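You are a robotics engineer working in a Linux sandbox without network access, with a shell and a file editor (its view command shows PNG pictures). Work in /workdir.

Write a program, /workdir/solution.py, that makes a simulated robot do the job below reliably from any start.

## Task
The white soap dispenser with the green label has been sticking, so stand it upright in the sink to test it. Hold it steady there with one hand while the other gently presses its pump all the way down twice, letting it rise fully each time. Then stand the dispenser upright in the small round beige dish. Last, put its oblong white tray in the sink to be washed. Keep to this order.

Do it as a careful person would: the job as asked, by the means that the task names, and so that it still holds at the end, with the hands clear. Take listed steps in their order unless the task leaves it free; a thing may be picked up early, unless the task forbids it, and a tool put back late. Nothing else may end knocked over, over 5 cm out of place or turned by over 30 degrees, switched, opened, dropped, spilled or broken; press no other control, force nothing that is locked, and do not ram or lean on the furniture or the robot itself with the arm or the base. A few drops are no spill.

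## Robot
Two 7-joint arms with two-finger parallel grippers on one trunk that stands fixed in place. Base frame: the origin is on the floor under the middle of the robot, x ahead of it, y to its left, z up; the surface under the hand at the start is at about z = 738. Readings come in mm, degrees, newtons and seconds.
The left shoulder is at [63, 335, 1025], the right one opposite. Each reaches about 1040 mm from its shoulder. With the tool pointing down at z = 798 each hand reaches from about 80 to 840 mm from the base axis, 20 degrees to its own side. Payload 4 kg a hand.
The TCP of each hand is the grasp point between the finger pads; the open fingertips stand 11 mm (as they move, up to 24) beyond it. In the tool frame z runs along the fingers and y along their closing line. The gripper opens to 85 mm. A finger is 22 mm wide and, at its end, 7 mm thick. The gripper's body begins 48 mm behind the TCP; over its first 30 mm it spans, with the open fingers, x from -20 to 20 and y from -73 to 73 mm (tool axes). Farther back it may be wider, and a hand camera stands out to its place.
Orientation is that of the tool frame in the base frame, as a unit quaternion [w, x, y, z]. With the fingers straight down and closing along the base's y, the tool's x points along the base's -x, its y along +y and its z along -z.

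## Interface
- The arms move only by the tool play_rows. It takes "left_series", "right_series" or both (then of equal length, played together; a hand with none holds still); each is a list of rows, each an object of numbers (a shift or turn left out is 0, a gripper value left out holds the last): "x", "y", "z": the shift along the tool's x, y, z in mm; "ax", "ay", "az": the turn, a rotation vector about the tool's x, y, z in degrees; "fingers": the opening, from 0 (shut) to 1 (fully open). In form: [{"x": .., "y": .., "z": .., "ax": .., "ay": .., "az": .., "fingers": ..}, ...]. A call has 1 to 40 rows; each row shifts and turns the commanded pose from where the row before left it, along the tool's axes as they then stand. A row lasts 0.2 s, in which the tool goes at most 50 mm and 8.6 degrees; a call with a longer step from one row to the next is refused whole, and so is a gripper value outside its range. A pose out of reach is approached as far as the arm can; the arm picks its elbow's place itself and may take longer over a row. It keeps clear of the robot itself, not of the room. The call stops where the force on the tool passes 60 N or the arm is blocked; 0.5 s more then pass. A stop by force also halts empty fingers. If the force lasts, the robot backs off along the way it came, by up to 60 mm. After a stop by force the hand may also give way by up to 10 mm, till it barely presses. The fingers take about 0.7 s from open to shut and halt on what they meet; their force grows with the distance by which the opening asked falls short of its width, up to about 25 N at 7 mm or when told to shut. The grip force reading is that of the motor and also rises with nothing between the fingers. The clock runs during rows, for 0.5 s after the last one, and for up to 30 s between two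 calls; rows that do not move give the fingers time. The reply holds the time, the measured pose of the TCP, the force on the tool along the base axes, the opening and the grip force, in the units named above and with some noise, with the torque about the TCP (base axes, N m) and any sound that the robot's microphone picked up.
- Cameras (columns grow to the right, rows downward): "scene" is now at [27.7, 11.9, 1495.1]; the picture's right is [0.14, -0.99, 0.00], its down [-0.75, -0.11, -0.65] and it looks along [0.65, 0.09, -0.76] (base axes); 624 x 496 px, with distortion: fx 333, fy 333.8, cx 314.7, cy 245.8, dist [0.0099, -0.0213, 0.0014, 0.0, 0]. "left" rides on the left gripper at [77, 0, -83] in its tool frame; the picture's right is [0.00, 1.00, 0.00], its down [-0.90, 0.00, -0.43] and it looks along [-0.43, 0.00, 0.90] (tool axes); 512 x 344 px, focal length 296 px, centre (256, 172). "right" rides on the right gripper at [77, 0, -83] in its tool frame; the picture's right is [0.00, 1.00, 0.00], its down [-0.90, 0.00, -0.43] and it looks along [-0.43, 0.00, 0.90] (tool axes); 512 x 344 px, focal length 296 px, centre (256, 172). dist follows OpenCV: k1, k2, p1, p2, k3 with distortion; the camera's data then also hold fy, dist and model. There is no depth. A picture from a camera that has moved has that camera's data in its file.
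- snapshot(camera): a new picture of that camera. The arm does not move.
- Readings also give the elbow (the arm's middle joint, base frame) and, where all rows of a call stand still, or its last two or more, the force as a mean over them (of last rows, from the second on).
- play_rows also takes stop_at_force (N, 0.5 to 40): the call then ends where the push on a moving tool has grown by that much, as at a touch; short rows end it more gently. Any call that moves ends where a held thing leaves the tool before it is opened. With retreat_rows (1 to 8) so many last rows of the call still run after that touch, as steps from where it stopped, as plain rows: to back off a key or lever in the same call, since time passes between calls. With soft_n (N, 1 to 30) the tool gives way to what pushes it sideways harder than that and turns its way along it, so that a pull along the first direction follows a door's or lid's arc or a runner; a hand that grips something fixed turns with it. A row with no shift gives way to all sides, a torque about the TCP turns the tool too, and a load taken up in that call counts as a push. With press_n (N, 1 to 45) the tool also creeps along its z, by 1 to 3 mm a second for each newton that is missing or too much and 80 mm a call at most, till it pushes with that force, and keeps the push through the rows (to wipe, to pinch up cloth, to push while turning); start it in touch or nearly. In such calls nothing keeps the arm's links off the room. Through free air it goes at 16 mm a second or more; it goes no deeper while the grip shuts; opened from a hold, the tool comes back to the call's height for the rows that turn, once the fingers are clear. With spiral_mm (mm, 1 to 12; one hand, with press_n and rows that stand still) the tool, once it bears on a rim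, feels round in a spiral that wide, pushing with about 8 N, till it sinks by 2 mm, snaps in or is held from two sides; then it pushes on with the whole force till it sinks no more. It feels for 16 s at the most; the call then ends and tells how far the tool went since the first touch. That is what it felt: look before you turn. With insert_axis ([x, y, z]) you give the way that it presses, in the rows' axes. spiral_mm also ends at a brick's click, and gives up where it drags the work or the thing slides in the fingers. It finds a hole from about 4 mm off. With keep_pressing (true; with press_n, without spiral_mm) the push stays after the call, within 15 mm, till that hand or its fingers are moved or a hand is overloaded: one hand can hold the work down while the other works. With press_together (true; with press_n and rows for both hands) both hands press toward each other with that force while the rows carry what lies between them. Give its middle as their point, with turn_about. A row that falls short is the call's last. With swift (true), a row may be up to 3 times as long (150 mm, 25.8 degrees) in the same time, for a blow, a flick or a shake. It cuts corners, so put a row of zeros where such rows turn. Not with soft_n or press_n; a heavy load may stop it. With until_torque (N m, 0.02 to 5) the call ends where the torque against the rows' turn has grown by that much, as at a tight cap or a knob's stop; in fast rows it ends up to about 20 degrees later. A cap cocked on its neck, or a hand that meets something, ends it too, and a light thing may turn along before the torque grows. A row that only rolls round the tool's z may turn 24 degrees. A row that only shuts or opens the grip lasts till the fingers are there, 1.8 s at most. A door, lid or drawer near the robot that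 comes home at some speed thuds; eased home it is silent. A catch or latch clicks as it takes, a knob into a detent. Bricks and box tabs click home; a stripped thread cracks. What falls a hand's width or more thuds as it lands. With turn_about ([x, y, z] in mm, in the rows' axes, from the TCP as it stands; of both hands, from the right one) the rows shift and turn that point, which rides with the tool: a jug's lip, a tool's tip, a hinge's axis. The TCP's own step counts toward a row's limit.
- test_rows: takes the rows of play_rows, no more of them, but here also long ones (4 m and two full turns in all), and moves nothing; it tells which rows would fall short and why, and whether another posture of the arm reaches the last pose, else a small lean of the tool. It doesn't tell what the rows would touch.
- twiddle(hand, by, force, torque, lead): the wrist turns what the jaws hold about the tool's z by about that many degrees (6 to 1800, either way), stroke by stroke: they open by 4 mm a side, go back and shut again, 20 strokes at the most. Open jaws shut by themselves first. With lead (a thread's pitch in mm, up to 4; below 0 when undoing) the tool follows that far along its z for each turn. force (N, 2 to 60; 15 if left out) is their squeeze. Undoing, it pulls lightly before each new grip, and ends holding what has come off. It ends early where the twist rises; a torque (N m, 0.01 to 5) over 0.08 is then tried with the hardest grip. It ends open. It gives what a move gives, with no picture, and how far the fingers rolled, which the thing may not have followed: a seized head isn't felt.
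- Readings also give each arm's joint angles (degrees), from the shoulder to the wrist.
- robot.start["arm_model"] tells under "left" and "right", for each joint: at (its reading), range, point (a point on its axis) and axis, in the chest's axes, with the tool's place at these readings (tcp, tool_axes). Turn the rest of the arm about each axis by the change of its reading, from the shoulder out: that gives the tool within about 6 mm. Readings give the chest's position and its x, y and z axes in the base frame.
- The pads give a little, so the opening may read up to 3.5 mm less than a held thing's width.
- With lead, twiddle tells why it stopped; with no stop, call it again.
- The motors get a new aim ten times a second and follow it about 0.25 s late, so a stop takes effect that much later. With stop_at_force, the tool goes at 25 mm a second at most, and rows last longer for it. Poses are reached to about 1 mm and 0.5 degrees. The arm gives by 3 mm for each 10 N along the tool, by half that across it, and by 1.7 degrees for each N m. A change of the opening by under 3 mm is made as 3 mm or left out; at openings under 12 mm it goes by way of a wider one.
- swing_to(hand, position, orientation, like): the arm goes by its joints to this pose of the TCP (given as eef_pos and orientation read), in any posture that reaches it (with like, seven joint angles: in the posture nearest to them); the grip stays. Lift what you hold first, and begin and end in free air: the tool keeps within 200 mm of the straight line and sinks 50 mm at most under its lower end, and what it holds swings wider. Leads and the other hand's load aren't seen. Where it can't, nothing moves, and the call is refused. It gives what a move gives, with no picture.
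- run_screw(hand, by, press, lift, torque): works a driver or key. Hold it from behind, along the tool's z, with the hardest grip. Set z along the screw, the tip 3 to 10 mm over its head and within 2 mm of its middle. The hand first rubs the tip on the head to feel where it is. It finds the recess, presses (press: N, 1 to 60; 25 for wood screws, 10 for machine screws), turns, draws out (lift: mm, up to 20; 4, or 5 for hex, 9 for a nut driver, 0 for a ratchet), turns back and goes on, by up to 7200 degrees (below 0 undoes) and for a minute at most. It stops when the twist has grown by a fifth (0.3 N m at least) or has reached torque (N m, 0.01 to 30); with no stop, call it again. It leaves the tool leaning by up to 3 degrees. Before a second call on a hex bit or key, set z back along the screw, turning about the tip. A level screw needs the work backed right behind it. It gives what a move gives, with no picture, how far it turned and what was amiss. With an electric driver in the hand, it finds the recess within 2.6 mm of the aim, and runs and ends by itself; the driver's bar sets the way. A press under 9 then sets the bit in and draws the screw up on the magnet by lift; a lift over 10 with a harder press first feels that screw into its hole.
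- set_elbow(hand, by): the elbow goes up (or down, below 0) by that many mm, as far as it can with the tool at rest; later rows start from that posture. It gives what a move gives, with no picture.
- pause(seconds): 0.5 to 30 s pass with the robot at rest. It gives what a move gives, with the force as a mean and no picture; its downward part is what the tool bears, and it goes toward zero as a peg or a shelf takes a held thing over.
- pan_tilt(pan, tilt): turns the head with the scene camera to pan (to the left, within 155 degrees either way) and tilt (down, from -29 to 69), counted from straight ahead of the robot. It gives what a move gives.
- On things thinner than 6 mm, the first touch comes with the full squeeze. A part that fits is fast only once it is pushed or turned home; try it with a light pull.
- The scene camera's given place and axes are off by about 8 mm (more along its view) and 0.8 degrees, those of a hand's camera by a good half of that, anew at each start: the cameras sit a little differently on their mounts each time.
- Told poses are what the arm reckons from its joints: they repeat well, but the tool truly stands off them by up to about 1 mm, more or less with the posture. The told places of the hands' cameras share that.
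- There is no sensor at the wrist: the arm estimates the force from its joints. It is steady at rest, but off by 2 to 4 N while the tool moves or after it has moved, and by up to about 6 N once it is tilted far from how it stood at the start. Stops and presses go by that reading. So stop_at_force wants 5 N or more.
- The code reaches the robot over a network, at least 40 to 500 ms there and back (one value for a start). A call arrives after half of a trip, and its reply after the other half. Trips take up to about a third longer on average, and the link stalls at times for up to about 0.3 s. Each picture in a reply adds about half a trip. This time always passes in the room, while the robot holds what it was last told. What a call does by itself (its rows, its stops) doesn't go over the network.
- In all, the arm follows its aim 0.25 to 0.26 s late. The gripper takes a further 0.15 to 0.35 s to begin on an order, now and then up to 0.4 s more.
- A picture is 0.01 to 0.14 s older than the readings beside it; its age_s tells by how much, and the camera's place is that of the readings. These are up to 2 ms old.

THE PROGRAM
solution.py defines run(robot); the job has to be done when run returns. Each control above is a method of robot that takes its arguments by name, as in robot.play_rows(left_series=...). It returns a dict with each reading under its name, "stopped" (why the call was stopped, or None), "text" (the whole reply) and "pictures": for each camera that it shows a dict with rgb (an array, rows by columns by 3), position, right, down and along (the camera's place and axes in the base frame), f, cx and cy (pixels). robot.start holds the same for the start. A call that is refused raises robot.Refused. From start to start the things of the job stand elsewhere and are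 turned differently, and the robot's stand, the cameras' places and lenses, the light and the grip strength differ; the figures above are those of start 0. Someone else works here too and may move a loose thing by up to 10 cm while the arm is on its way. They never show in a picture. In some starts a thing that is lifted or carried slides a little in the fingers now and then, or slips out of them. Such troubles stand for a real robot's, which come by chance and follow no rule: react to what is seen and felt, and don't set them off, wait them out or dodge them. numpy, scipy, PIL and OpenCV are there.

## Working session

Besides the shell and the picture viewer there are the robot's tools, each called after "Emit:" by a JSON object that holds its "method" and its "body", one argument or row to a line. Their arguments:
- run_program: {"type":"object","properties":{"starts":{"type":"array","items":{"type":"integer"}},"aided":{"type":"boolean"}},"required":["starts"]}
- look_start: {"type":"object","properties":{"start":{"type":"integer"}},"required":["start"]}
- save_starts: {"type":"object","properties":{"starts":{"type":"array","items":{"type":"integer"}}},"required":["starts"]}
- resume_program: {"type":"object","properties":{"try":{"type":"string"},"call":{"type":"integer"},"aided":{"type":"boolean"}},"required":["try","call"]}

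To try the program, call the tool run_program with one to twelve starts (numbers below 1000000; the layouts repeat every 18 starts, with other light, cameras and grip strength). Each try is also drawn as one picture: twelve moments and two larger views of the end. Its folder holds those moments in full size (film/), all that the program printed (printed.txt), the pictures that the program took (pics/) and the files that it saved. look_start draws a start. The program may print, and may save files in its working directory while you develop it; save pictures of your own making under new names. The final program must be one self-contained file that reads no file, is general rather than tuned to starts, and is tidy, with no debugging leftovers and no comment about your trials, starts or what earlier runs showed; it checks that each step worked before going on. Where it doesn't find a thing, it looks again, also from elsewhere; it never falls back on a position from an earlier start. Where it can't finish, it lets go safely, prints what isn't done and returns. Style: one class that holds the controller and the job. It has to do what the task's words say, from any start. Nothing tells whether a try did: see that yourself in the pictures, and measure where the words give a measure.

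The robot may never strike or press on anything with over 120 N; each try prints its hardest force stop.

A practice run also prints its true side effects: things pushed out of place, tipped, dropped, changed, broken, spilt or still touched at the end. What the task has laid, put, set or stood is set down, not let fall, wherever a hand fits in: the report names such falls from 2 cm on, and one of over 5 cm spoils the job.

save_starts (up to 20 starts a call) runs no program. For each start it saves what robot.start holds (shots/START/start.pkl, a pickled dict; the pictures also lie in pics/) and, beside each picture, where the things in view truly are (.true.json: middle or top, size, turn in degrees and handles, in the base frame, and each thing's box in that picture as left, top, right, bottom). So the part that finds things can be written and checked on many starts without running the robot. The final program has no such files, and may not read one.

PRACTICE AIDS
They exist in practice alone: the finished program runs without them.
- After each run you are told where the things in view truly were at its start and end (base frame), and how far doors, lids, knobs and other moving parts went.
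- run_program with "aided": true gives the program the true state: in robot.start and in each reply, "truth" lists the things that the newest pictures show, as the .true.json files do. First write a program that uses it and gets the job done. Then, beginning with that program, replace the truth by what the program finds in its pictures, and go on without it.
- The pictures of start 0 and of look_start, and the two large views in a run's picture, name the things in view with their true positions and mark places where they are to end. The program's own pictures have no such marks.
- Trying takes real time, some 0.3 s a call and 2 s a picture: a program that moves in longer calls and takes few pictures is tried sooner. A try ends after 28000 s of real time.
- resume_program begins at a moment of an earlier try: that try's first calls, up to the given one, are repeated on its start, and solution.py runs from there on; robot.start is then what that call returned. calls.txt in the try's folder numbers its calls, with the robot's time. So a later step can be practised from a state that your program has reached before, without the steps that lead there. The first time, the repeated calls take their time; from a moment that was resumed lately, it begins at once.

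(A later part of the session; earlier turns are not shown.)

```bash
cd /workdir; cat dev/vis.py
```

```text
"""Test the soap dispenser in the sink, stand it in the dish and put its tray in the sink.

Things are found by matching their outlines to the edges in a picture. Lengths are in mm, angles
in degrees; a pose is a position and a matrix whose columns are its axes, in the base frame.
"""

import cv2
import numpy as np
from scipy.spatial.transform import Rotation

UP = np.array([0.0, 0.0, 1.0])

# The robot
FULL_OPENING = 85.0
SHUT_TIP, WRIST = 23.0, 310.0  # the shut fingertips beyond the TCP, the wrist behind it
LEFT_SHOULDER, WRIST_REACH = np.array([63.0, 335.0, 1025.0]), 700.0
CAMERA_PLACE = np.array([77.0, 0.0, -83.0])
CAMERA_AXES = np.array([[0, 1, 0], [-0.9024, 0, -0.431], [-0.431, 0, 0.9024]]).T

# Heights in the kitchen, and sizes of the things
SINK_FLOOR, COUNTER, DECK, DISH_FLOOR = 738.0, 915.0, 919.0, 921.0
PUMP_TOP, PUMP_STROKE = 165.0, 13.0
TRAY_WALL, TRAY_FLOOR = 38.0, 4.0  # its long wall from its middle, its floor's thickness

# Grips and ways; the heights are those of the TCP
COLLAR_HEIGHT, COLLAR_PITCH, COLLAR_OPENING = 118.0, 30.0, 58.0
COLLAR_STATIONS = ((110, 100), (60, 55), (39, 22))  # back and up from the collar, far to near
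DISH_LOOKS = ((130, 65, -20), (270, 60, -40), (230, 100, -10), (180, -20, 10))  # back, right, turn
TRAY_GRIP, WALL_OPENING, LOOK_OPENING = TRAY_FLOOR + 2 + SHUT_TIP, 18.0, 70.0
PUMP_TOUCH = SINK_FLOOR + PUMP_TOP + SHUT_TIP + 0.7
CARRY_HEIGHT = 1100.0


def turn(axis, degrees):
    return Rotation.from_euler(axis, degrees, degrees=True).as_matrix()


def heading(degrees):
    return turn("z", degrees)[:, 0]


def yaw_of(axes):
    return np.degrees(np.arctan2(axes[1, 0], axes[0, 0]))


def wrap(degrees, period=360):
    return (degrees + period / 2) % period - period / 2


def aim(azimuth, pitch):
    """Tool axes with the fingers toward an azimuth and pitched down, the camera beneath them."""
    return turn("z", azimuth) @ turn("y", 90 + pitch)


def pinch(azimuth, tilt, lean):
    """Tool axes that close along an azimuth, with the wrist tilted back and leant to the left."""
    return turn("z", azimuth) @ turn("y", -tilt) @ aim(-90, 90 - lean)


def apart(a, b):
    return np.linalg.norm((a - b)[:2])


def at_height(point, height):
    return np.array([point[0], point[1], height], float)


def station(index, collar, axes):
    """A pose on the hand's way to the dispenser's collar."""
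    back, up = COLLAR_STATIONS[index]
    return collar - back * np.cross(axes[:, 1], UP) + up * UP, axes


# Shapes: convex solids and flat openings, in mm, standing on their origin.

def slab(half_x, half_y, radius, *heights, shift=0.0):
    """Points round a rectangle with rounded corners, at each of the heights."""
    angles = np.radians(np.arange(7.5, 360, 15))
    x = shift + np.sign(np.cos(angles)) * (half_x - radius) + radius * np.cos(angles)
    y = np.sign(np.sin(angles)) * (half_y - radius) + radius * np.sin(angles)
    return np.vstack([np.column_stack([x, y, np.full(len(x), z)]) for z in heights])


def rod(radius, *heights, shift=0.0):
    return slab(radius, radius, radius, *heights, shift=shift)


def box(xs, ys, zs):
    return np.array([[x, y, z] for x in xs for y in ys for z in zs], float)


BODY = [np.vstack([slab(36.8, 22.2, 21.2, 0), slab(39.8, 25.2, 24.2, 6, 69.7),
                   slab(38.1, 24.2, 23.2, 77.1), slab(34.9, 22.2, 21.2, 81.8), rod(13.8, 104.1)]),
        rod(13.1, 100, 117.5), rod(15.7, 117.1, 131.3)]
PUMP = {"solids": [np.vstack([slab(11.3, 10.6, 6, 153.9, 164),
                              slab(3, 4.9, 2, 153.9, 164, shift=35.5)])]}
DISPENSER = {"solids": BODY + PUMP["solids"] + [rod(4.3, 131, 154)], "yaws": np.arange(0, 360, 20)}
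TRAY = {"solids": [np.vstack([slab(98, 37, 8, 0), slab(100.5, 40, 10, 6, 18.5)])],
        "openings": [slab(96.5, 36, 6, 18)], "yaws": np.arange(0, 180, 3)}
DISH = {"solids": [rod(62.5, 26.5)], "yaws": [0]}
SINK = {"solids": [box((-223, 285), (-413, 411), [181])],
        "openings": [box((-180, 180), (-369, 371), [181]), rod(40, 0)],
        "yaws": np.arange(-12, 13, 1.5)}
PADS = {"solids": [box([11], (44.5 * s, 49.9 * s), (-26.9, 7.7)) for s in (1, -1)],
        "openings": [box((-9.6, 11), (42.5 * s, 44.5 * s), (-27, 9.1)) for s in (1, -1)],
        "yaws": [0]}


def fingers(gap):
    """Solids that cover a gripper's fingers at this opening, in the tool frame."""
    tip = 11 + 57 * (np.sqrt(1 - ((gap / 2 - 5) / 57) ** 2) - 0.753)
    y = gap / 2
    return [solid * [1, side, 1] for side in (1, -1) for solid in (
        np.vstack([box((-12, 12), (y - 1, y + 8), [tip + 1]),
                   box((-12, 12), (y - 1, y + 16), (tip - 38, tip - 12))]),
        np.vstack([box((-14, 14), (y - 1, y + 28), [tip - 34]), box((-20, 20), (10, 75), [-55])]))]


# Outline matching

DIRECTIONS = 16


def make_view(picture, origin, axes):
    """A picture with its camera and its edge strength for each outward direction."""
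    light = np.sqrt(cv2.GaussianBlur(picture["rgb"].astype(np.float32), (0, 0), 0.9) + 8)
    gx, gy = (cv2.Sobel(light, cv2.CV_32F, *d, scale=1 / 8) for d in ((1, 0), (0, 1)))
    size = gx * gx + gy * gy + 1e-4
    edges = []
    for angle in np.arange(DIRECTIONS) * 2 * np.pi / DIRECTIONS:
        fall = -(gx * float(np.cos(angle)) + gy * float(np.sin(angle)))
        fall *= (fall * fall / size) ** 2
        edges.append(np.maximum(fall[..., 2], 0.5 * np.abs(fall).max(axis=2)))
    return {"origin": origin, "axes": axes, "edges": np.array(edges), "rgb": picture["rgb"],
            "focal": np.array([picture["f"], picture.get("fy", picture["f"])]),
            "centre": np.array([picture["cx"], picture["cy"]]) - 0.5,
            "dist": picture.get("dist"), "hidden": np.zeros(light.shape[:2], np.uint8)}


def project(view, points):
    local = (points - view["origin"]) @ view["axes"]
    flat = local[..., :2] / np.maximum(local[..., 2:], 5)
    if view["dist"] is not None:
        square = np.minimum((flat * flat).sum(-1, keepdims=True), 2.5)
        flat = flat * (1 + view["dist"][0] * square + view["dist"][1] * square ** 2)
    return flat * view["focal"] + view["centre"]


def hide(view, solids, position, axes):
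    """Mark what these solids cover in the view as not seen."""
    for solid in solids:
        pixels = project(view, solid @ axes.T + position).round().astype(np.int32)
        cover = cv2.fillConvexPoly(np.zeros_like(view["hidden"]), cv2.convexHull(pixels), 1)
        view["hidden"] |= cv2.dilate(cover, np.ones((7, 7), np.uint8))


def outline(view, shape, position, axes, count=160):
    """Points on the shape's outline as the view sees it, and their outward image normals."""
    solids = len(shape["solids"])
    loops = []
    for part in shape["solids"] + shape.get("openings", []):
        points = part @ axes.T + position
        pixels = project(view, points).astype(np.float32)
        order = cv2.convexHull(pixels, returnPoints=False)[:, 0]
        order = np.append(order, order[0])
        sides = np.diff(pixels[order], axis=0)
        lengths = np.linalg.norm(sides, axis=1) + 1e-6
        loops.append((points[order], pixels[order], sides[:, ::-1] * [1, -1] / lengths[:, None],
                      np.append(0, np.cumsum(lengths))))
    spacing = sum(loop[3][-1] for loop in loops) / count
    found, normals = [], []
    for index, (corners, _, outward, way) in enumerate(loops):
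        at = np.arange(spacing / 2, way[-1], spacing)
        points = np.column_stack([np.interp(at, way, corners[:, k]) for k in range(3)])
        free = np.ones(len(at), bool)
        for other, (_, rim, out, _) in enumerate(loops[:solids]):
            if index < solids and other != index:
                offsets = project(view, points)[:, None] - rim[:-1]
                free &= (offsets * out).sum(-1).max(axis=1) > 1
        found.append(points[free])
        normals.append(outward[np.searchsorted(way, at) - 1][free] * (1 if index < solids else -1))
    return np.vstack(found), np.vstack(normals)


def direction_of(normals):
    angles = np.arctan2(normals[:, 1], normals[:, 0])
    return np.round(angles / (2 * np.pi) * DIRECTIONS).astype(int) % DIRECTIONS


def sharpness(edges):
    return edges / (edges + 0.12)


def edge_offsets(view, points, normals, reach):
    """For each outline point: seen or not, pixels to its edge along the normal, its strength."""
    steps = np.arange(-reach - 0.5, reach + 0.6, 0.5)
    pixels = project(view, points)
    height, width = view["hidden"].shape
    seen = ((pixels > 2) & (pixels < [width - 3, height - 3])).all(axis=1)
    seen[seen] = view["hidden"][tuple(pixels[seen].round().astype(int).T[::-1])] == 0
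    line = (pixels[:, None] + steps[:, None] * normals[:, None]).clip(0, [width - 1, height - 1])
    line[..., 1] += height * direction_of(normals)[:, None]
    profile = cv2.remap(view["edges"].reshape(-1, width), line.astype(np.float32), None,
                        cv2.INTER_LINEAR)
    before, here, after = profile[:, :-2], profile[:, 1:-1], profile[:, 2:]
    merit = sharpness(here) * (here >= np.maximum(before, after))
    merit *= np.exp(-0.5 * (steps[1:-1] / reach) ** 2)
    best = np.arange(len(points)), merit.argmax(axis=1)
    fine = (after - before)[best] / (2 * (2 * here - before - after)[best] + 1e-6)
    offsets = steps[1:-1][best[1]] + 0.5 * fine.clip(-0.5, 0.5)
    return seen, offsets, sharpness(here[best]) * (merit[best] > 0) * seen


def refine(view, shape, position, axes, spread, reach=6):
    """Draw a pose onto the edges; spread is how far it may go (x, y, z in mm, then degrees)."""
    spread = np.array(spread, float)
    moved = np.zeros(6)
    for width in np.maximum([reach, reach, reach / 2, reach / 2, 2, 2], 2):
        points, normals = outline(view, shape, position, axes, 260)
        _, offsets, strength = edge_offsets(view, points, normals, width)
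        shifts = [np.broadcast_to(e, points.shape) for e in np.eye(3)]
        shifts += [np.cross(e, points - position) * np.pi / 180 for e in np.eye(3)]
        pixels = project(view, points)
        slopes = np.column_stack([((project(view, points + 0.1 * shift) - pixels) * normals).sum(1)
                                  for shift in shifts]) * 10 * spread
        spacing = np.median(np.linalg.norm(np.diff(pixels, axis=0), axis=1))
        step = np.zeros(6)
        for _ in range(4):
            misses = (offsets - slopes @ step) / (0.35 * width)
            weighted = slopes.T * (0.1 * min(spacing, 4) * strength / (1 + misses ** 2))
            step = np.linalg.solve(weighted @ slopes + np.eye(6), weighted @ offsets - moved)
        moved += step
        position = position + step[:3] * spread[:3]
        axes = Rotation.from_rotvec(step[3:] * spread[3:], degrees=True).as_matrix() @ axes
    points, normals = outline(view, shape, position, axes, 260)
    seen, offsets, strength = edge_offsets(view, points, normals, 2)
    support = (np.minimum(strength / 0.6, 1) * np.exp(-0.5 * (offsets / 1.3) ** 2)).sum()
    return {"position": position, "axes": axes, "seen": seen.mean(),
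            "score": support / max(seen.sum(), 1),
            "merit": (support + 0.35 * (~seen).sum()) / len(seen)}


def search(view, shape, near, span, yaws=None, spread=(20, 20, 2, 0, 0, 15), rest=np.eye(3)):
    """The best pose of the shape on the level of near, within span (x, y, z) of it."""
    pixel = np.linalg.norm(near - view["origin"]) / view["focal"][0]
    step = max(3.0, 3 * pixel)
    slack = int(np.ceil(0.6 * step / pixel))
    kernel = np.ones((2 * slack + 1,) * 2, np.uint8)
    scores = np.array([cv2.dilate(sharpness(e), kernel) for e in view["edges"]])
    scores[:, view["hidden"] > 0] = 0.3
    scores = np.pad(scores, ((0, 0), (1, 1), (1, 1)), constant_values=0.3)
    limit = np.array(scores.shape[:0:-1]) - 1
    grid = box(*(np.arange(-(s // step), s // step + 1) * step for s in span))
    tiles = np.unique(np.round(grid / (30 * step)), axis=0, return_inverse=True)[1].ravel()
    candidates = []
    for tile in range(tiles.max() + 1):
        places = near + grid[tiles == tile]
        anchor = places.mean(axis=0)
        for yaw in shape["yaws"] if yaws is None else yaws:
            axes = turn("z", yaw) @ rest
            points, normals = outline(view, shape, anchor, axes, 110)
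            pixels = project(view, places[:, None] + (points - anchor)) + 1.5
            u, v = pixels.clip(0, limit).astype(int).transpose(2, 0, 1)
            means = scores[direction_of(normals), v, u].mean(axis=1)
            for _ in range(2):
                best = means.argmax()
                candidates.append((means[best], places[best], axes))
                means[np.linalg.norm(places - places[best], axis=1) < 2.5 * step] = 0
    candidates.sort(key=lambda candidate: -candidate[0])
    fits = [refine(view, shape, place, axes, spread, slack + 3) for _, place, axes in candidates[:8]]
    return max(fits, key=lambda fit: fit["merit"])


def see(view, shape, near, span, seen=0.45, score=0.68, **options):
    """The shape's pose in the view, or None where too little of its outline is there."""
    fit = search(view, shape, near, span, **options)
    return fit if fit["score"] > score and fit["seen"] > seen else None
```

```bash
cd /workdir; cat dev/job.py; cat dev/dbg.py
```

```text
class Job:
    """The controller and the job. A step that goes wrong raises RuntimeError and is tried anew."""

    def __init__(self, robot):
        self.robot = robot
        self.readings = dict(robot.start)
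        self.mounts = {}
        self.sink = self.dish = None
        self.dispenser = None  # its pose while it stands
        self.grip = None  # its axes in the tool frame while it is held
        self.held = None
        self.strokes = 0

    def run(self):
        steps = [("find the sink and the dish", self.survey),
                 ("stand the dispenser in the sink", self.stand_in_sink),
                 ("press the pump twice", self.test_pump),
                 ("stand the dispenser in the dish", self.stand_in_dish),
                 ("put the tray in the sink", self.put_tray_in_sink)]
        for index, (name, step) in enumerate(steps):
            if not self.attempt(name, step, tries=6):
                self.let_go_safely()
                print("Not done: " + "; ".join(name for name, _ in steps[index:]) + ".")
                return
        print("The job is done.")

    def attempt(self, name, step, tries):
        for _ in range(tries):
            try:
                step()
                return True
            except (RuntimeError, self.robot.Refused) as trouble:
                print(f"Trying to {name}: {trouble}.")
        return False

    def let_go_safely(self):
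        self.attempt("take the right hand clear", self.park_right, tries=2)
        self.attempt("set down what is held", self.unload, tries=2)
        self.attempt("take the left hand clear", self.withdraw, tries=2)

    def unload(self):
        """Lower what is still held onto the sink's floor, by touch alone."""
        if self.held:
            spot, axes = self.sink_pose()
            self.travel(spot + 55 * UP, axes, pace=22)
            self.lower_to(spot[2])
            self.held = None

    # Moving

    def pose(self, hand):
        w, x, y, z = self.readings[hand + "_orientation"]
        return (np.array(self.readings[hand + "_eef_pos"], float),
                Rotation.from_quat([x, y, z, w]).as_matrix())

    def height(self, hand):
        return self.readings[hand + "_eef_pos"][2]

    def gap(self, hand):
        return self.readings[hand + "_finger_gap"]

    @property
    def facing(self):
        return yaw_of(self.sink["axes"])

    def by_sink(self, x, y, height):
        """The point that lies so far behind and left of the drain, at this height."""
        return at_height(self.sink["position"] + turn("z", self.facing) @ [x, y, 0], height)

    def sink_pose(self):
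        """The left hand's pose when what it holds rests on the sink's floor."""
        if self.held == "tray":
            return self.by_sink(-35, 155, SINK_FLOOR + TRAY_GRIP), pinch(self.facing, 7, 5)
        return self.by_sink(85, 100, SINK_FLOOR + COLLAR_HEIGHT), aim(self.facing - 15, COLLAR_PITCH)

    def play(self, hand, rows, **options):
        """Play the rows. True if they ended at a touch that was asked for."""
        for first in range(0, len(rows), 40):
            reply = self.robot.play_rows(**{hand + "_series": rows[first:first + 40]}, **options)
            self.readings.update(reply)
            if self.held and self.gap("left") < 2:
                lost, self.held = self.held, None
                raise RuntimeError(f"the {lost} slipped out of the fingers")
            if reply["stopped"]:
                if "stop_at_force" in options:
                    return True
                raise RuntimeError(reply["stopped"])
        return False

    def move(self, hand, *poses, pace=35, opening=None, feel=False):
        """Go straight through the poses, by pace mm a row. With feel, stop at a touch."""
        position, axes = self.pose(hand)
        rows = []
        for goal, goal_axes in poses:
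            twist = Rotation.from_matrix(axes.T @ goal_axes).as_rotvec(degrees=True)
            count = int(1 + max(np.linalg.norm(goal - position) / pace, np.linalg.norm(twist) / 7.5))
            for _ in range(count):
                values = [*axes.T @ (goal - position) / count, *twist / count]
                rows.append(dict(zip(("x", "y", "z", "ax", "ay", "az"), map(float, values))))
                axes = axes @ Rotation.from_rotvec(twist / count, degrees=True).as_matrix()
            position = goal
        if opening is not None:
            rows[0]["fingers"] = opening / FULL_OPENING
        touched = self.play(hand, rows, **({"stop_at_force": 6} if feel else {}))
        if not touched and np.linalg.norm(self.pose(hand)[0] - position) > 10:
            raise RuntimeError(f"the {hand} hand fell short of its goal")

    def shift(self, hand, by, **options):
        position, axes = self.pose(hand)
        self.move(hand, (position + by, axes), **options)

    def travel(self, goal, axes, **options):
        """Take the left hand up over the things, across and down to a pose."""
        position, now = self.pose("left")
        level = CARRY_HEIGHT if apart(position, goal) > 30 else goal[2]
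        over = [at_height(end, max(end[2], level)) for end in (position, goal)]
        self.move("left", (over[0], now), (over[1], axes), (goal, axes), **options)

    def set_fingers(self, hand, opening):
        self.play(hand, [{"fingers": opening / FULL_OPENING}])

    def lower_to(self, height):
        """Lower the left hand till its load bears on something. True if that is at this height."""
        for _ in range(4):
            before = self.height("left")
            self.shift("left", (height - 10 - before) * UP, pace=3, feel=True)
            if self.height("left") < height + 3 or self.height("left") > before - 2:
                break
        return -5 < self.height("left") - height < 12

    def withdraw(self):
        """Open the empty left hand and back it away from what it held."""
        position, axes = self.pose("left")
        if self.held or position[2] > 1120:
            return
        if axes[2, 2] > -0.7:
            self.set_fingers("left", COLLAR_OPENING)
            self.move("left", *(station(k, position, axes) for k in (2, 1)), pace=15)
        else:
            self.set_fingers("left", WALL_OPENING)
            self.shift("left", -80 * axes[:, 2], pace=15)

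    def park_right(self):
        position, axes = self.pose("right")
        self.move("right", (at_height(position, max(position[2], 1050)), axes),
                  (np.array([380.0, -280.0, 1220.0]), aim(-10, 90)))

    # Seeing

    def view(self, camera):
        """A new view; a hand's is set right by its camera's mount and has the fingers hidden."""
        picture = self.robot.snapshot(camera=camera)["pictures"][camera]
        origin = np.array(picture["position"], float)
        axes = np.column_stack([picture[name] for name in ("right", "down", "along")])
        if camera == "scene":
            return make_view(picture, origin, axes)
        tool_axes = axes @ CAMERA_AXES.T
        tool = origin - tool_axes @ CAMERA_PLACE
        place, mount = self.mounts[camera]
        view = make_view(picture, tool + tool_axes @ place, tool_axes @ mount)
        hide(view, fingers(self.gap(camera)), tool, tool_axes)
        return view

    def measure_mount(self, hand):
        """Find how a hand's camera truly sits from where it sees the open finger pads."""
        picture = self.robot.snapshot(camera=hand)["pictures"][hand]
        pads = see(make_view(picture, CAMERA_PLACE, CAMERA_AXES), PADS, np.zeros(3), (12, 12, 12),
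                   spread=(4, 4, 4, 0.5, 0.5, 0.5))
        shift, axes = (pads["position"], pads["axes"]) if pads else (np.zeros(3), np.eye(3))
        self.mounts[hand] = axes.T @ (CAMERA_PLACE - shift), axes.T @ CAMERA_AXES

    def survey(self):
        for hand in ("left", "right"):
            self.measure_mount(hand)
        for gaze in (None, (10, 50), (35, 50), (-10, 50)):
            if gaze:
                self.readings.update(self.robot.pan_tilt(pan=gaze[0], tilt=gaze[1]))
            view = self.view("scene")
            self.sink = self.sink or see(view, SINK, np.array([550, -100, SINK_FLOOR]),
                                         (160, 260, 10), score=0.62, spread=(20, 20, 6, 0.7, 0.7, 3))
            if self.sink:
                self.dish = see(view, DISH, self.by_sink(-60, 680, COUNTER), (280, 280, 0),
                                seen=0.7, spread=(20, 20, 12, 0, 0, 0))
            if self.dish:
                self.park_right()
                return
        raise RuntimeError("the dish was not seen" if self.sink else "the sink was not seen")

    # Taking the dispenser

    def find_dispenser(self):
        """Look over the deck, the sink and the counter for the standing dispenser."""
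        deck = (self.by_sink(235, 190, DECK + TRAY_FLOOR), (60, 260, 0))
        basin = (self.by_sink(0, 120, SINK_FLOOR), (140, 220, 0))
        counter = (self.dish["position"] + 3 * UP, (170, 170, 0))
        azimuth = self.azimuth_to_dish()
        by_dish = self.dish["position"] - 150 * heading(azimuth) + 230 * UP
        looks = [(deck, self.by_sink(30, 180, 1130), aim(self.facing, 45)),
                 (basin, self.by_sink(0, 200, 1060), aim(self.facing, 80)),
                 (counter, by_dish, aim(azimuth, 55)),
                 (deck, self.by_sink(30, 270, 1150), aim(self.facing - 10, 45)),
                 (basin, self.by_sink(0, 110, 1060), aim(self.facing, 75))]
        if self.grip is not None:
            below = self.pose("left")[0] - 200 * UP
            looks.sort(key=lambda look: np.linalg.norm(look[0][0] - below))
        for place, position, axes in looks:
            self.travel(position, axes)
            self.dispenser = see(self.view("left"), DISPENSER, *place, seen=0.6)
            if self.dispenser:
                return
        raise RuntimeError("the dispenser was not seen standing anywhere")

    def see_dispenser(self, view, span):
        fit = see(view, DISPENSER, self.dispenser["position"], (span, span, 3))
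        self.dispenser = fit or self.dispenser
        return bool(fit)

    def collar_pose(self):
        """The grip on the collar: from a side that suits the arm, with the nozzle not in the way."""
        foot = self.dispenser["position"]
        if foot[2] < COUNTER - 50:
            azimuth = self.facing - 15
        elif apart(foot, self.dish["position"]) < 170:
            azimuth = self.azimuth_to_dish()
        else:
            azimuth = self.facing
        off_nozzle = wrap(azimuth - yaw_of(self.dispenser["axes"]))
        azimuth += np.clip(off_nozzle, -125, 125) - off_nozzle
        return foot + COLLAR_HEIGHT * UP, aim(azimuth, COLLAR_PITCH)

    def take_dispenser(self):
        """Close in on the collar, looking again at each station on the way, and grip it."""
        index = len(COLLAR_STATIONS) - 1
        if not self.dispenser or np.linalg.norm(self.pose("left")[0] - self.collar_pose()[0]) > 55:
            self.withdraw()
            self.find_dispenser()
            index = 0
        for _ in range(10):
            collar, axes = self.collar_pose()
            self.move("left", station(index, collar, axes), pace=20, opening=COLLAR_OPENING)
            view = self.view("left")
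            if not self.see_dispenser(view, 25) and not self.see_dispenser(view, 110):
                self.dispenser = None
                raise RuntimeError("the dispenser is no longer where it was seen")
            if apart(self.dispenser["position"], collar) > 10:
                self.move("left", *(station(k, collar, axes) for k in range(index, -1, -1)))
                index = 0
            elif index < len(COLLAR_STATIONS) - 1:
                index += 1
            else:
                break
        else:
            raise RuntimeError("the dispenser does not stay in one place")
        self.move("left", (self.collar_pose()[0], axes), pace=10)
        self.set_fingers("left", 0)
        if not 27 < self.gap("left") < 34:
            self.dispenser = None
            raise RuntimeError("the fingers did not close on the dispenser's collar")
        self.held, self.grip = "dispenser", axes.T @ self.dispenser["axes"]

    def see_hanging(self, view):
        """The held dispenser's foot from the TCP and its axes, since it may slide and swing."""
        position, axes = self.pose("left")
        fits = []
        for swing in (0, 8, 16, 24):
            rest = axes @ turn("y", swing) @ self.grip
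            fits.append(search(view, DISPENSER, position - (COLLAR_HEIGHT + 18) * rest[:, 2],
                               (3, 3, 21), yaws=[0], spread=(4, 4, 6, 4, 4, 8), rest=rest))
        fit = max(fits, key=lambda fit: fit["merit"])
        if fit["score"] < 0.5:
            raise RuntimeError("the dispenser was not seen in the fingers")
        hide(view, DISPENSER["solids"], fit["position"], fit["axes"])
        return fit["position"] - position, fit["axes"]

    def pick_up_dispenser(self):
        """Take and lift the dispenser. If it slides out of the grip, stand it down again."""
        if not self.held:
            self.take_dispenser()
        if not self.dispenser:
            return
        level, self.dispenser = self.dispenser["position"][2], None
        self.shift("left", 50 * UP, pace=10)
        foot, axes = self.see_hanging(self.view("left"))
        if -foot @ axes[:, 2] > COLLAR_HEIGHT + 12:
            self.land_dispenser(foot, axes, level)
            self.release_dispenser(level)
            raise RuntimeError("the dispenser slid down in the fingers")

    # Setting it down

    def land_dispenser(self, foot, axes, level):
        """Lower the dispenser till it bears on this level; if askew, rock it up on its foot."""
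        if not self.lower_to(level - foot[2] - (BODY[0] @ axes[2]).min()):
            raise RuntimeError("the dispenser did not come down at the right height")
        lean = at_height(axes[:, 2], 0)
        if np.linalg.norm(lean) > 0.1:
            self.shift("left", lean * (foot @ axes[:, 2]), pace=4)

    def release_dispenser(self, level):
        """Let the dispenser stand, back off below its nozzle and see that it is upright."""
        self.held = None
        position, axes = self.pose("left")
        collar = at_height(position, level + COLLAR_HEIGHT)
        self.set_fingers("left", 42)
        self.move("left", (collar, axes), pace=8)
        self.set_fingers("left", COLLAR_OPENING)
        self.move("left", station(2, collar, axes), pace=10)
        self.dispenser = see(self.view("left"), DISPENSER, at_height(collar, level), (25, 25, 3))
        if not self.dispenser:
            raise RuntimeError("the dispenser is not standing where it was set down")

    def stand_in_sink(self):
        self.pick_up_dispenser()
        spot, axes = self.sink_pose()
        self.travel(spot + 55 * UP, axes, pace=22)
        self.land_dispenser(*self.see_hanging(self.view("left")), SINK_FLOOR)
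        self.release_dispenser(SINK_FLOOR)

    # The pump

    def test_pump(self):
        if not self.held:
            self.take_dispenser()
        foot = at_height(self.pose("left")[0], SINK_FLOOR)
        over, axes = at_height(foot, PUMP_TOUCH + 35), aim(-60, 90)
        try:
            self.move("right", (self.by_sink(10, 20, 1100), axes), (over + 40 * UP, axes), opening=0)
            self.move("right", (over, axes), pace=15)
            head = see(self.view("right"), PUMP, foot, (9, 9, 0), spread=(5, 5, 0.3, 0, 0, 8),
                       yaws=yaw_of(self.dispenser["axes"]) + np.arange(-12, 13, 6))
            if not head:
                raise RuntimeError("the pump's head was not seen")
            while self.strokes < 2:
                self.press_pump()
                self.strokes += 1
                self.move("right", (over, axes), pace=8)
                self.await_rise(head)
        finally:
            self.park_right()

    def press_pump(self):
        """Push the pump down in small steps till it sinks no more, and ease off again."""
        self.shift("right", (PUMP_TOUCH + 3 - self.height("right")) * UP, pace=8)
        free = self.readings["right_contact_force"][2]
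        depths, steps, down = [-3.0] * 3, [], False
        while not down and depths[-1] < PUMP_STROKE + 6:
            if self.readings["right_contact_force"][2] - free > 50:
                break
            steps.append(2.0 if depths[-1] > PUMP_STROKE - 6 else 4.0)
            self.play("right", [{"z": steps[-1] / 2}] * 2)
            depths.append(PUMP_TOUCH - self.height("right"))
            down = depths[-1] > PUMP_STROKE - 2 and depths[-1] - depths[-4] < 0.9
        self.play("right", [{"z": -sum(steps) / 10}] * 10)
        if not down and abs(depths[-1] - PUMP_STROKE) > 1.5:
            raise RuntimeError("the pump did not come to its lower stop")

    def await_rise(self, head):
        for _ in range(15):
            self.readings.update(self.robot.pause(seconds=1))
            now = see(self.view("right"), PUMP, head["position"] - 6 * UP, (0, 0, 9),
                      yaws=[yaw_of(head["axes"])], spread=(0.2, 0.2, 8, 0, 0, 3))
            if now and now["position"][2] > head["position"][2] - 2:
                return
        raise RuntimeError("the pump was not seen to rise fully")

    # The dish

    def azimuth_to_dish(self):
        """Toward the dish from where the left wrist has room before the chest."""
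        x, y = self.dish["position"][:2] - [330, 100]
        return np.degrees(np.arctan2(y, x))

    def see_dish(self, view, span, seen):
        fit = see(view, DISH, at_height(self.dish["position"], COUNTER), (span, span, 0), seen,
                  spread=(10, 10, 1, 0, 0, 0))
        self.dish = fit or self.dish
        return bool(fit)

    def sight_dish(self):
        """Look past the held dispenser for the dish, till the nearest look finds it in place."""
        index = 0
        for _ in range(8):
            back, right, aside = DISH_LOOKS[index]
            expected, azimuth = self.dish["position"], self.azimuth_to_dish()
            self.travel(at_height(expected - turn("z", azimuth) @ [back, right, 0], CARRY_HEIGHT),
                        aim(azimuth + aside, 45), pace=22)
            view = self.view("left")
            self.see_hanging(view)
            if not self.see_dish(view, 130, seen=0.35):
                index = (index + 1) % len(DISH_LOOKS)
            elif index > 0 or apart(self.dish["position"], expected) > 30:
                index = 0
            else:
                return
        raise RuntimeError("the dish was not seen")

    def stand_in_dish(self):
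        self.pick_up_dispenser()
        self.sight_dish()
        azimuth, over = self.azimuth_to_dish(), at_height(self.dish["position"], CARRY_HEIGHT)
        self.move("left", (over, aim(azimuth, COLLAR_PITCH)), pace=20)
        foot, axes = self.see_hanging(self.view("left"))
        self.move("left", (over - at_height(foot, 0), aim(azimuth, COLLAR_PITCH)), pace=8)
        self.land_dispenser(foot, axes, DISH_FLOOR)
        view = self.view("left")
        foot = self.pose("left")[0] + self.see_hanging(view)[0]
        if not self.see_dish(view, 6, seen=0.04) or apart(self.dish["position"], foot) > 15:
            raise RuntimeError("the dish is not under the dispenser")
        self.release_dispenser(DISH_FLOOR)
        self.check_dish(azimuth)

    def check_dish(self, azimuth):
        """Draw back and see that the dispenser stands in the middle of the dish."""
        collar, axes = self.collar_pose()[0], aim(azimuth, COLLAR_PITCH)
        self.move("left", station(1, collar, axes), (station(0, collar, axes)[0], aim(azimuth, 50)),
                  pace=15)
        view = self.view("left")
        if not self.see_dispenser(view, 25):
            raise RuntimeError("the dispenser is not standing where it was set down")
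        hide(view, DISPENSER["solids"], self.dispenser["position"], self.dispenser["axes"])
        in_view = self.see_dish(view, 15, seen=0.45)
        if not in_view or apart(self.dish["position"], self.dispenser["position"]) > 15:
            raise RuntimeError("the dispenser is not in the middle of the dish")

    # The tray

    def find_tray(self):
        """Look for the tray on the deck behind the sink, and then in the sink."""
        if self.pose("left")[1][1, 0] < 0.3:
            over_sink = self.by_sink(-40, 260, 1080)
            self.move("left", *((over_sink, aim(self.facing + a, 85)) for a in (80, 170, 260)))
        for y, lean in ((200, -12), (160, 10), (290, -25)):
            self.move("left", (self.by_sink(85, y, 1080), pinch(self.facing, 30, lean)),
                      opening=LOOK_OPENING)
            tray = see(self.view("left"), TRAY, self.by_sink(235, 190, DECK), (70, 220, 0),
                       yaws=self.facing + np.arange(54, 127, 3))
            if tray:
                return tray
        return self.find_tray_in_sink()

    def find_tray_in_sink(self):
        for x, y in ((-20, 170), (20, 80), (20, 250)):
            self.move("left", (self.by_sink(x, y, 1050), pinch(self.facing, 5, -15)),
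                      opening=LOOK_OPENING)
            tray = see(self.view("left"), TRAY, self.by_sink(0, y, SINK_FLOOR), (130, 130, 0))
            if tray:
                return tray
        raise RuntimeError("the tray was not seen")

    def wall_pose(self, tray):
        """The pinch on the middle of the tray's front wall, as upright as the arm can reach it."""
        azimuth = self.facing + wrap(yaw_of(tray["axes"]) - 90 - self.facing, 180)
        tip = at_height(tray["position"] - TRAY_WALL * heading(azimuth), DECK + TRAY_GRIP - SHUT_TIP)
        for tilt in range(12, 33, 2):
            axes = pinch(azimuth, tilt, 5)
            wrist = tip - (SHUT_TIP + WRIST) * axes[:, 2] + 40 * UP
            if np.linalg.norm(wrist - LEFT_SHOULDER) < WRIST_REACH:
                break
        return tip - SHUT_TIP * axes[:, 2], axes

    def take_tray(self, tray):
        """Close in on the tray's wall, looking again on the way, pinch it and lift the tray."""
        for distance in (90, 35):
            position, axes = self.wall_pose(tray)
            self.move("left", (position - distance * axes[:, 2], axes), pace=20)
            tray = see(self.view("left"), TRAY, tray["position"], (20, 110, 0),
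                       yaws=yaw_of(tray["axes"]) + np.arange(-6, 7, 3))
            if not tray or apart(self.wall_pose(tray)[0], position) > 15:
                raise RuntimeError("the tray is no longer where it was seen")
        position, axes = self.wall_pose(tray)
        self.move("left", (position - 25 * axes[:, 2], axes), pace=4, opening=WALL_OPENING)
        self.move("left", (position, axes), pace=3, feel=True)
        if self.height("left") > position[2] + 5:
            raise RuntimeError("the fingers met something above the tray's wall")
        self.set_fingers("left", 0)
        if not 2 < self.gap("left") < 8:
            raise RuntimeError("the fingers did not close on the tray's wall")
        self.held = "tray"
        self.shift("left", 40 * UP, pace=10)

    def put_tray_in_sink(self):
        if not self.held:
            self.withdraw()
            tray = self.find_tray()
            if tray["position"][2] < COUNTER - 50:
                return
            self.take_tray(tray)
        spot, axes = self.sink_pose()
        self.move("left", (at_height(spot, max(self.height("left"), DECK + 65)), axes),
                  (spot + 40 * UP, axes), pace=20)
        self.lower_to(spot[2] + 3)
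        if self.height("left") > spot[2] + 20:
            raise RuntimeError("the tray did not come down on the sink's floor")
        self.held = None
        self.withdraw()
        self.find_tray_in_sink()


def run(robot):
    Job(robot).run()


import pickle as _pk
_NAMES = {id(DISPENSER): 'disp', id(TRAY): 'tray', id(DISH): 'dish', id(SINK): 'sink', id(PADS): 'pads', id(PUMP): 'pump'}
_TRUE = {'disp': 'soap dispenser', 'tray': 'soap tray', 'dish': 'spoon dish', 'pump': 'soap dispenser'}
class Spy:
    def __init__(s, r): s.r = r; s.Refused = r.Refused; s.start = r.start; s.n = 0; s.f = open('log.txt', 'w'); s.T = {}; s.last = dict(r.start); s.pics = []
    def log(s, *a): s.f.write(' '.join(map(str, a)) + '\n'); s.f.flush()
    def __getattr__(s, name):
        def call(**k):
            rep = getattr(s.r, name)(**k); s.n += 1; s.last.update(rep)
            for t in rep.get('truth', []): s.T[t['name']] = t
            if name == 'snapshot':
                c = k['camera']; p = dict(rep['pictures'][c]); p['rgb'] = cv2.imencode('.png', p['rgb'])[1]
                _pk.dump(dict(pic=p, cam=c, truth=dict(s.T), read={a: b for a, b in s.last.items() if a.startswith(('left_', 'right_'))}), open('s%03d.pkl' % s.n, 'wb')); s.shot = s.n
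                s.log(s.n, 'snap', c)
            else:
                h = 'right' if 'right_series' in k else 'left'
                s.log(s.n, name[:4], h[0], len(k.get(h + '_series', [])), rep['time_s'], rep[h + '_eef_pos'], 'F', rep[h + '_contact_force'], 'gap', rep[h + '_finger_gap'], 'q', np.round(rep[h + '_joint angles']).astype(int).tolist(), (rep['stopped'] or '')[14:70], 'HEARD ' + rep['text'].split('heard')[1][:30] if 'heard' in rep['text'] else '')
            return rep
        return call
_search = search
def search(view, shape, near, span, **k):
    f = _search(view, shape, near, span, **k); n = _NAMES.get(id(shape), '?'); t = _spy.T.get(_TRUE.get(n)); e = ''
    if t: e = 'ERR %s yaw %.0f tilt %s' % ((f['position'] - [*t['centre'][:2], t['foot_top_z'][0]]).round(1).tolist(), wrap(yaw_of(f['axes']) - t['yaw'] - (90 if n == 'tray' else 180), 180 if n == 'tray' else 360), t.get('tilt'))
    if 'rest' in k and f['score'] < 0.5: return f
    _spy.log('   SEE', n, _spy.shot, f['position'].round(1).tolist(), 'tilt %.0f' % np.degrees(np.arccos(min(1, f['axes'][2, 2]))), 'yaw %.0f score %.2f seen %.2f' % (yaw_of(f['axes']), f['score'], f['seen']), e)
    _spy.pics.append((_spy.shot, n, f, view['origin'], view['axes'], np.packbits(view['hidden'])))
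    return f
def run(robot):
    global _spy
    _spy = Spy(robot)
    import builtins
    def say(*a): _spy.log('#####', *a); builtins.print(_spy.n, *a)
    globals()['print'] = say
    try: Job(_spy).run()
    finally: _pk.dump(_spy.pics, open('fits.pkl', 'wb'))
```

```bash
cd /workdir; sed -n '/^5[0-9] /,/^80 /p' runs/015_start9/log.txt | cut -c1-220 | head -60; echo; grep -n "####" -B4 -A4 runs/015_start5/log.txt | cut -c1-220
```

```text
50 play r 2 87.0 [665.2, -45.8, 926.6] F [-0.1, 0.7, 1.7] gap 0.0 q [28, 58, 9, 35, -8, 88, 98]  
51 play r 2 88.3 [665.2, -46.0, 924.5] F [-0.3, 0.1, 4.6] gap 0.0 q [28, 58, 9, 36, -7, 87, 98]  
52 play r 2 89.6 [665.1, -45.8, 922.1] F [-1.2, -0.5, 7.9] gap 0.0 q [28, 57, 9, 36, -7, 87, 98]  
53 play r 2 90.9 [665.1, -46.2, 920.5] F [-1.1, -0.4, 10.1] gap 0.0 q [28, 57, 9, 37, -7, 86, 98]  
54 play r 2 92.2 [664.9, -45.9, 919.0] F [-1.3, -0.3, 12.6] gap 0.0 q [28, 57, 9, 38, -7, 86, 98]  
55 play r 2 93.5 [665.0, -46.0, 917.8] F [-0.9, -0.5, 13.6] gap 0.0 q [28, 57, 9, 38, -7, 85, 98]  
56 play r 2 94.8 [665.4, -45.7, 917.0] F [-1.6, -0.7, 15.4] gap 0.0 q [28, 57, 9, 38, -7, 85, 98]  
57 play r 2 96.2 [665.4, -45.8, 915.9] F [-2.2, -1.0, 17.1] gap 0.0 q [28, 57, 9, 38, -7, 85, 98]  
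58 play r 2 97.5 [665.2, -45.8, 915.4] F [-2.2, -1.8, 17.5] gap 0.0 q [28, 57, 9, 38, -7, 85, 98]  
59 play r 2 98.8 [665.4, -45.8, 914.4] F [-2.9, -2.1, 18.9] gap 0.0 q [28, 57, 9, 38, -7, 84, 98]  
60 play r 2 100.1 [665.3, -45.8, 913.4] F [-3.5, -2.2, 20.6] gap 0.0 q [28, 57, 9, 38, -7, 84, 98]  
61 play r 2 101.4 [665.4, -45.8, 913.4] F [-3.9, -2.6, 23.5] gap 0.0 q [28, 57, 9, 39, -7, 84, 98]  
62 play r 2 102.7 [665.5, -45.7, 913.4] F [-4.6, -2.9, 26.0] gap 0.0 q [28, 57, 9, 39, -7, 84, 98]  
63 play r 2 104.1 [665.7, -45.6, 913.4] F [-5.3, -3.3, 28.3] gap 0.0 q [28, 57, 9, 39, -7, 84, 98]  
64 play r 10 107.0 [665.3, -45.8, 929.4] F [0.1, -0.7, 0.3] gap 0.0 q [27, 58, 8, 35, -7, 88, 98]  
65 play r 5 109.0 [664.2, -47.5, 961.1] F [0.5, 0.6, 0.1] gap 0.0 q [27, 57, 8, 30, -7, 94, 97]  
66 paus l 0 110.9 [664.8, -46.4, 856.3] F [-0.6, 0.7, 1.0] gap 30.2 q [38, 50, -5, 104, 140, 40, 22]  
67 snap right
   SEE pump 67 [665.1, -47.7, 737.3] tilt 0 yaw 75 score 0.85 seen 0.82 ERR [0.1, -0.7, -0.7] yaw -0 tilt 0
68 play r 15 113.6 [663.5, -46.9, 1028.7] F [1.1, 0.5, 0.3] gap 0.0 q [25, 64, 10, 2, -10, 114, 95]  
##### Trying to press the pump twice: the right hand fell short of its goal.
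69 play r 9 116.8 [664.6, -46.1, 1000.8] F [1.5, 1.2, 0.2] gap 0.0 q [27, 59, 14, 18, -12, 104, 97]  
70 play r 3 118.4 [664.4, -45.9, 961.8] F [1.2, 1.0, 0.4] gap 0.0 q [28, 57, 14, 30, -12, 94, 99]  
71 snap right
   SEE pump 71 [664.7, -47.8, 738.0] tilt 0 yaw 75 score 0.88 seen 0.82 ERR [-0.3, -0.8, -0.0] yaw -0 tilt 0
72 play r 15 121.0 [664.3, -47.0, 1025.8] F [1.1, 1.1, -0.2] gap 0.0 q [25, 64, 15, 2, -15, 114, 96]  
##### Trying to press the pump twice: the right hand fell short of its goal.
73 play r 9 124.1 [664.8, -47.4, 1001.6] F [0.3, 0.6, 0.4] gap 0.0 q [28, 59, 20, 18, -17, 104, 98]  
74 play r 3 125.7 [665.4, -45.4, 961.6] F [1.1, 0.4, 1.4] gap 0.0 q [30, 58, 19, 29, -16, 94, 100]  
75 snap right
   SEE pump 75 [664.7, -47.8, 738.0] tilt 0 yaw 75 score 0.84 seen 0.80 ERR [-0.3, -0.8, -0.0] yaw -0 tilt 0
76 play r 15 128.4 [665.2, -45.7, 1022.7] F [-0.2, 1.0, 1.7] gap 0.0 q [26, 64, 19, 2, -19, 114, 96]  
##### Trying to press the pump twice: the right hand fell short of its goal.
77 play r 9 131.6 [664.2, -46.2, 1001.5] F [0.2, -0.6, 0.0] gap 0.0 q [29, 59, 24, 19, -21, 103, 99]  
78 play r 3 133.1 [664.5, -47.0, 961.9] F [-0.2, 1.4, 0.5] gap 0.0 q [31, 58, 27, 30, -22, 94, 102]  
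79 snap right
   SEE pump 79 [665.0, -47.8, 738.0] tilt 0 yaw 75 score 0.90 seen 0.82 ERR [-0.0, -0.8, 0.0] yaw -0 tilt 0
80 play r 15 135.9 [664.4, -46.3, 1025.4] F [1.6, 0.4, 0.7] gap 0.0 q [26, 64, 25, 2, -25, 114, 95]  

86-70 paus l 0 105.4 [660.0, -52.6, 858.2] F [-1.0, 0.7, 3.1] gap 30.4 q [41, 50, -2, 103, 139, 39, 22]  
87-71 snap right
88-   SEE pump 71 [657.2, -54.1, 739.1] tilt 0 yaw 74 score 0.87 seen 0.84 ERR [-0.8, -0.1, 1.1] yaw -1 tilt 0
89-72 play r 15 111.3 [659.9, -53.1, 1048.5] F [-0.9, -0.2, -1.2] gap 0.0 q [27, 62, 88, 3, -87, 117, 96]  
90:##### Trying to press the pump twice: the right hand fell short of its goal.
91-73 play r 9 114.2 [659.5, -52.4, 1001.0] F [-0.9, -0.4, -0.8] gap 0.0 q [36, 61, 64, 24, -55, 107, 107]  
92-74 play r 3 115.6 [659.6, -52.8, 961.7] F [-0.3, -0.3, -1.5] gap 0.0 q [40, 62, 66, 34, -55, 101, 112]  
93-75 snap right
94-   SEE pump 75 [657.2, -53.9, 738.0] tilt 0 yaw 74 score 0.80 seen 0.84 ERR [-0.8, 0.1, -0.0] yaw -1 tilt 0
--
140-108 play l 6 191.2 [530.7, 8.9, 852.5] F [-1.7, 0.4, 0.6] gap 18.1 q [60, 46, 46, 88, -41, 54, -92]  
141-109 play l 6 193.2 [555.3, 17.8, 1050.5] F [-0.2, -0.2, -1.1] gap 70.9 q [57, 50, 56, 42, -24, 102, -110]  
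142-110 snap left
143-   SEE tray 110 [581.1, 0.2, 737.5] tilt 0 yaw 90 score 0.94 seen 1.00 ERR [-0.9, -0.8, -0.5] yaw -0 tilt 0
144:##### The job is done.
```

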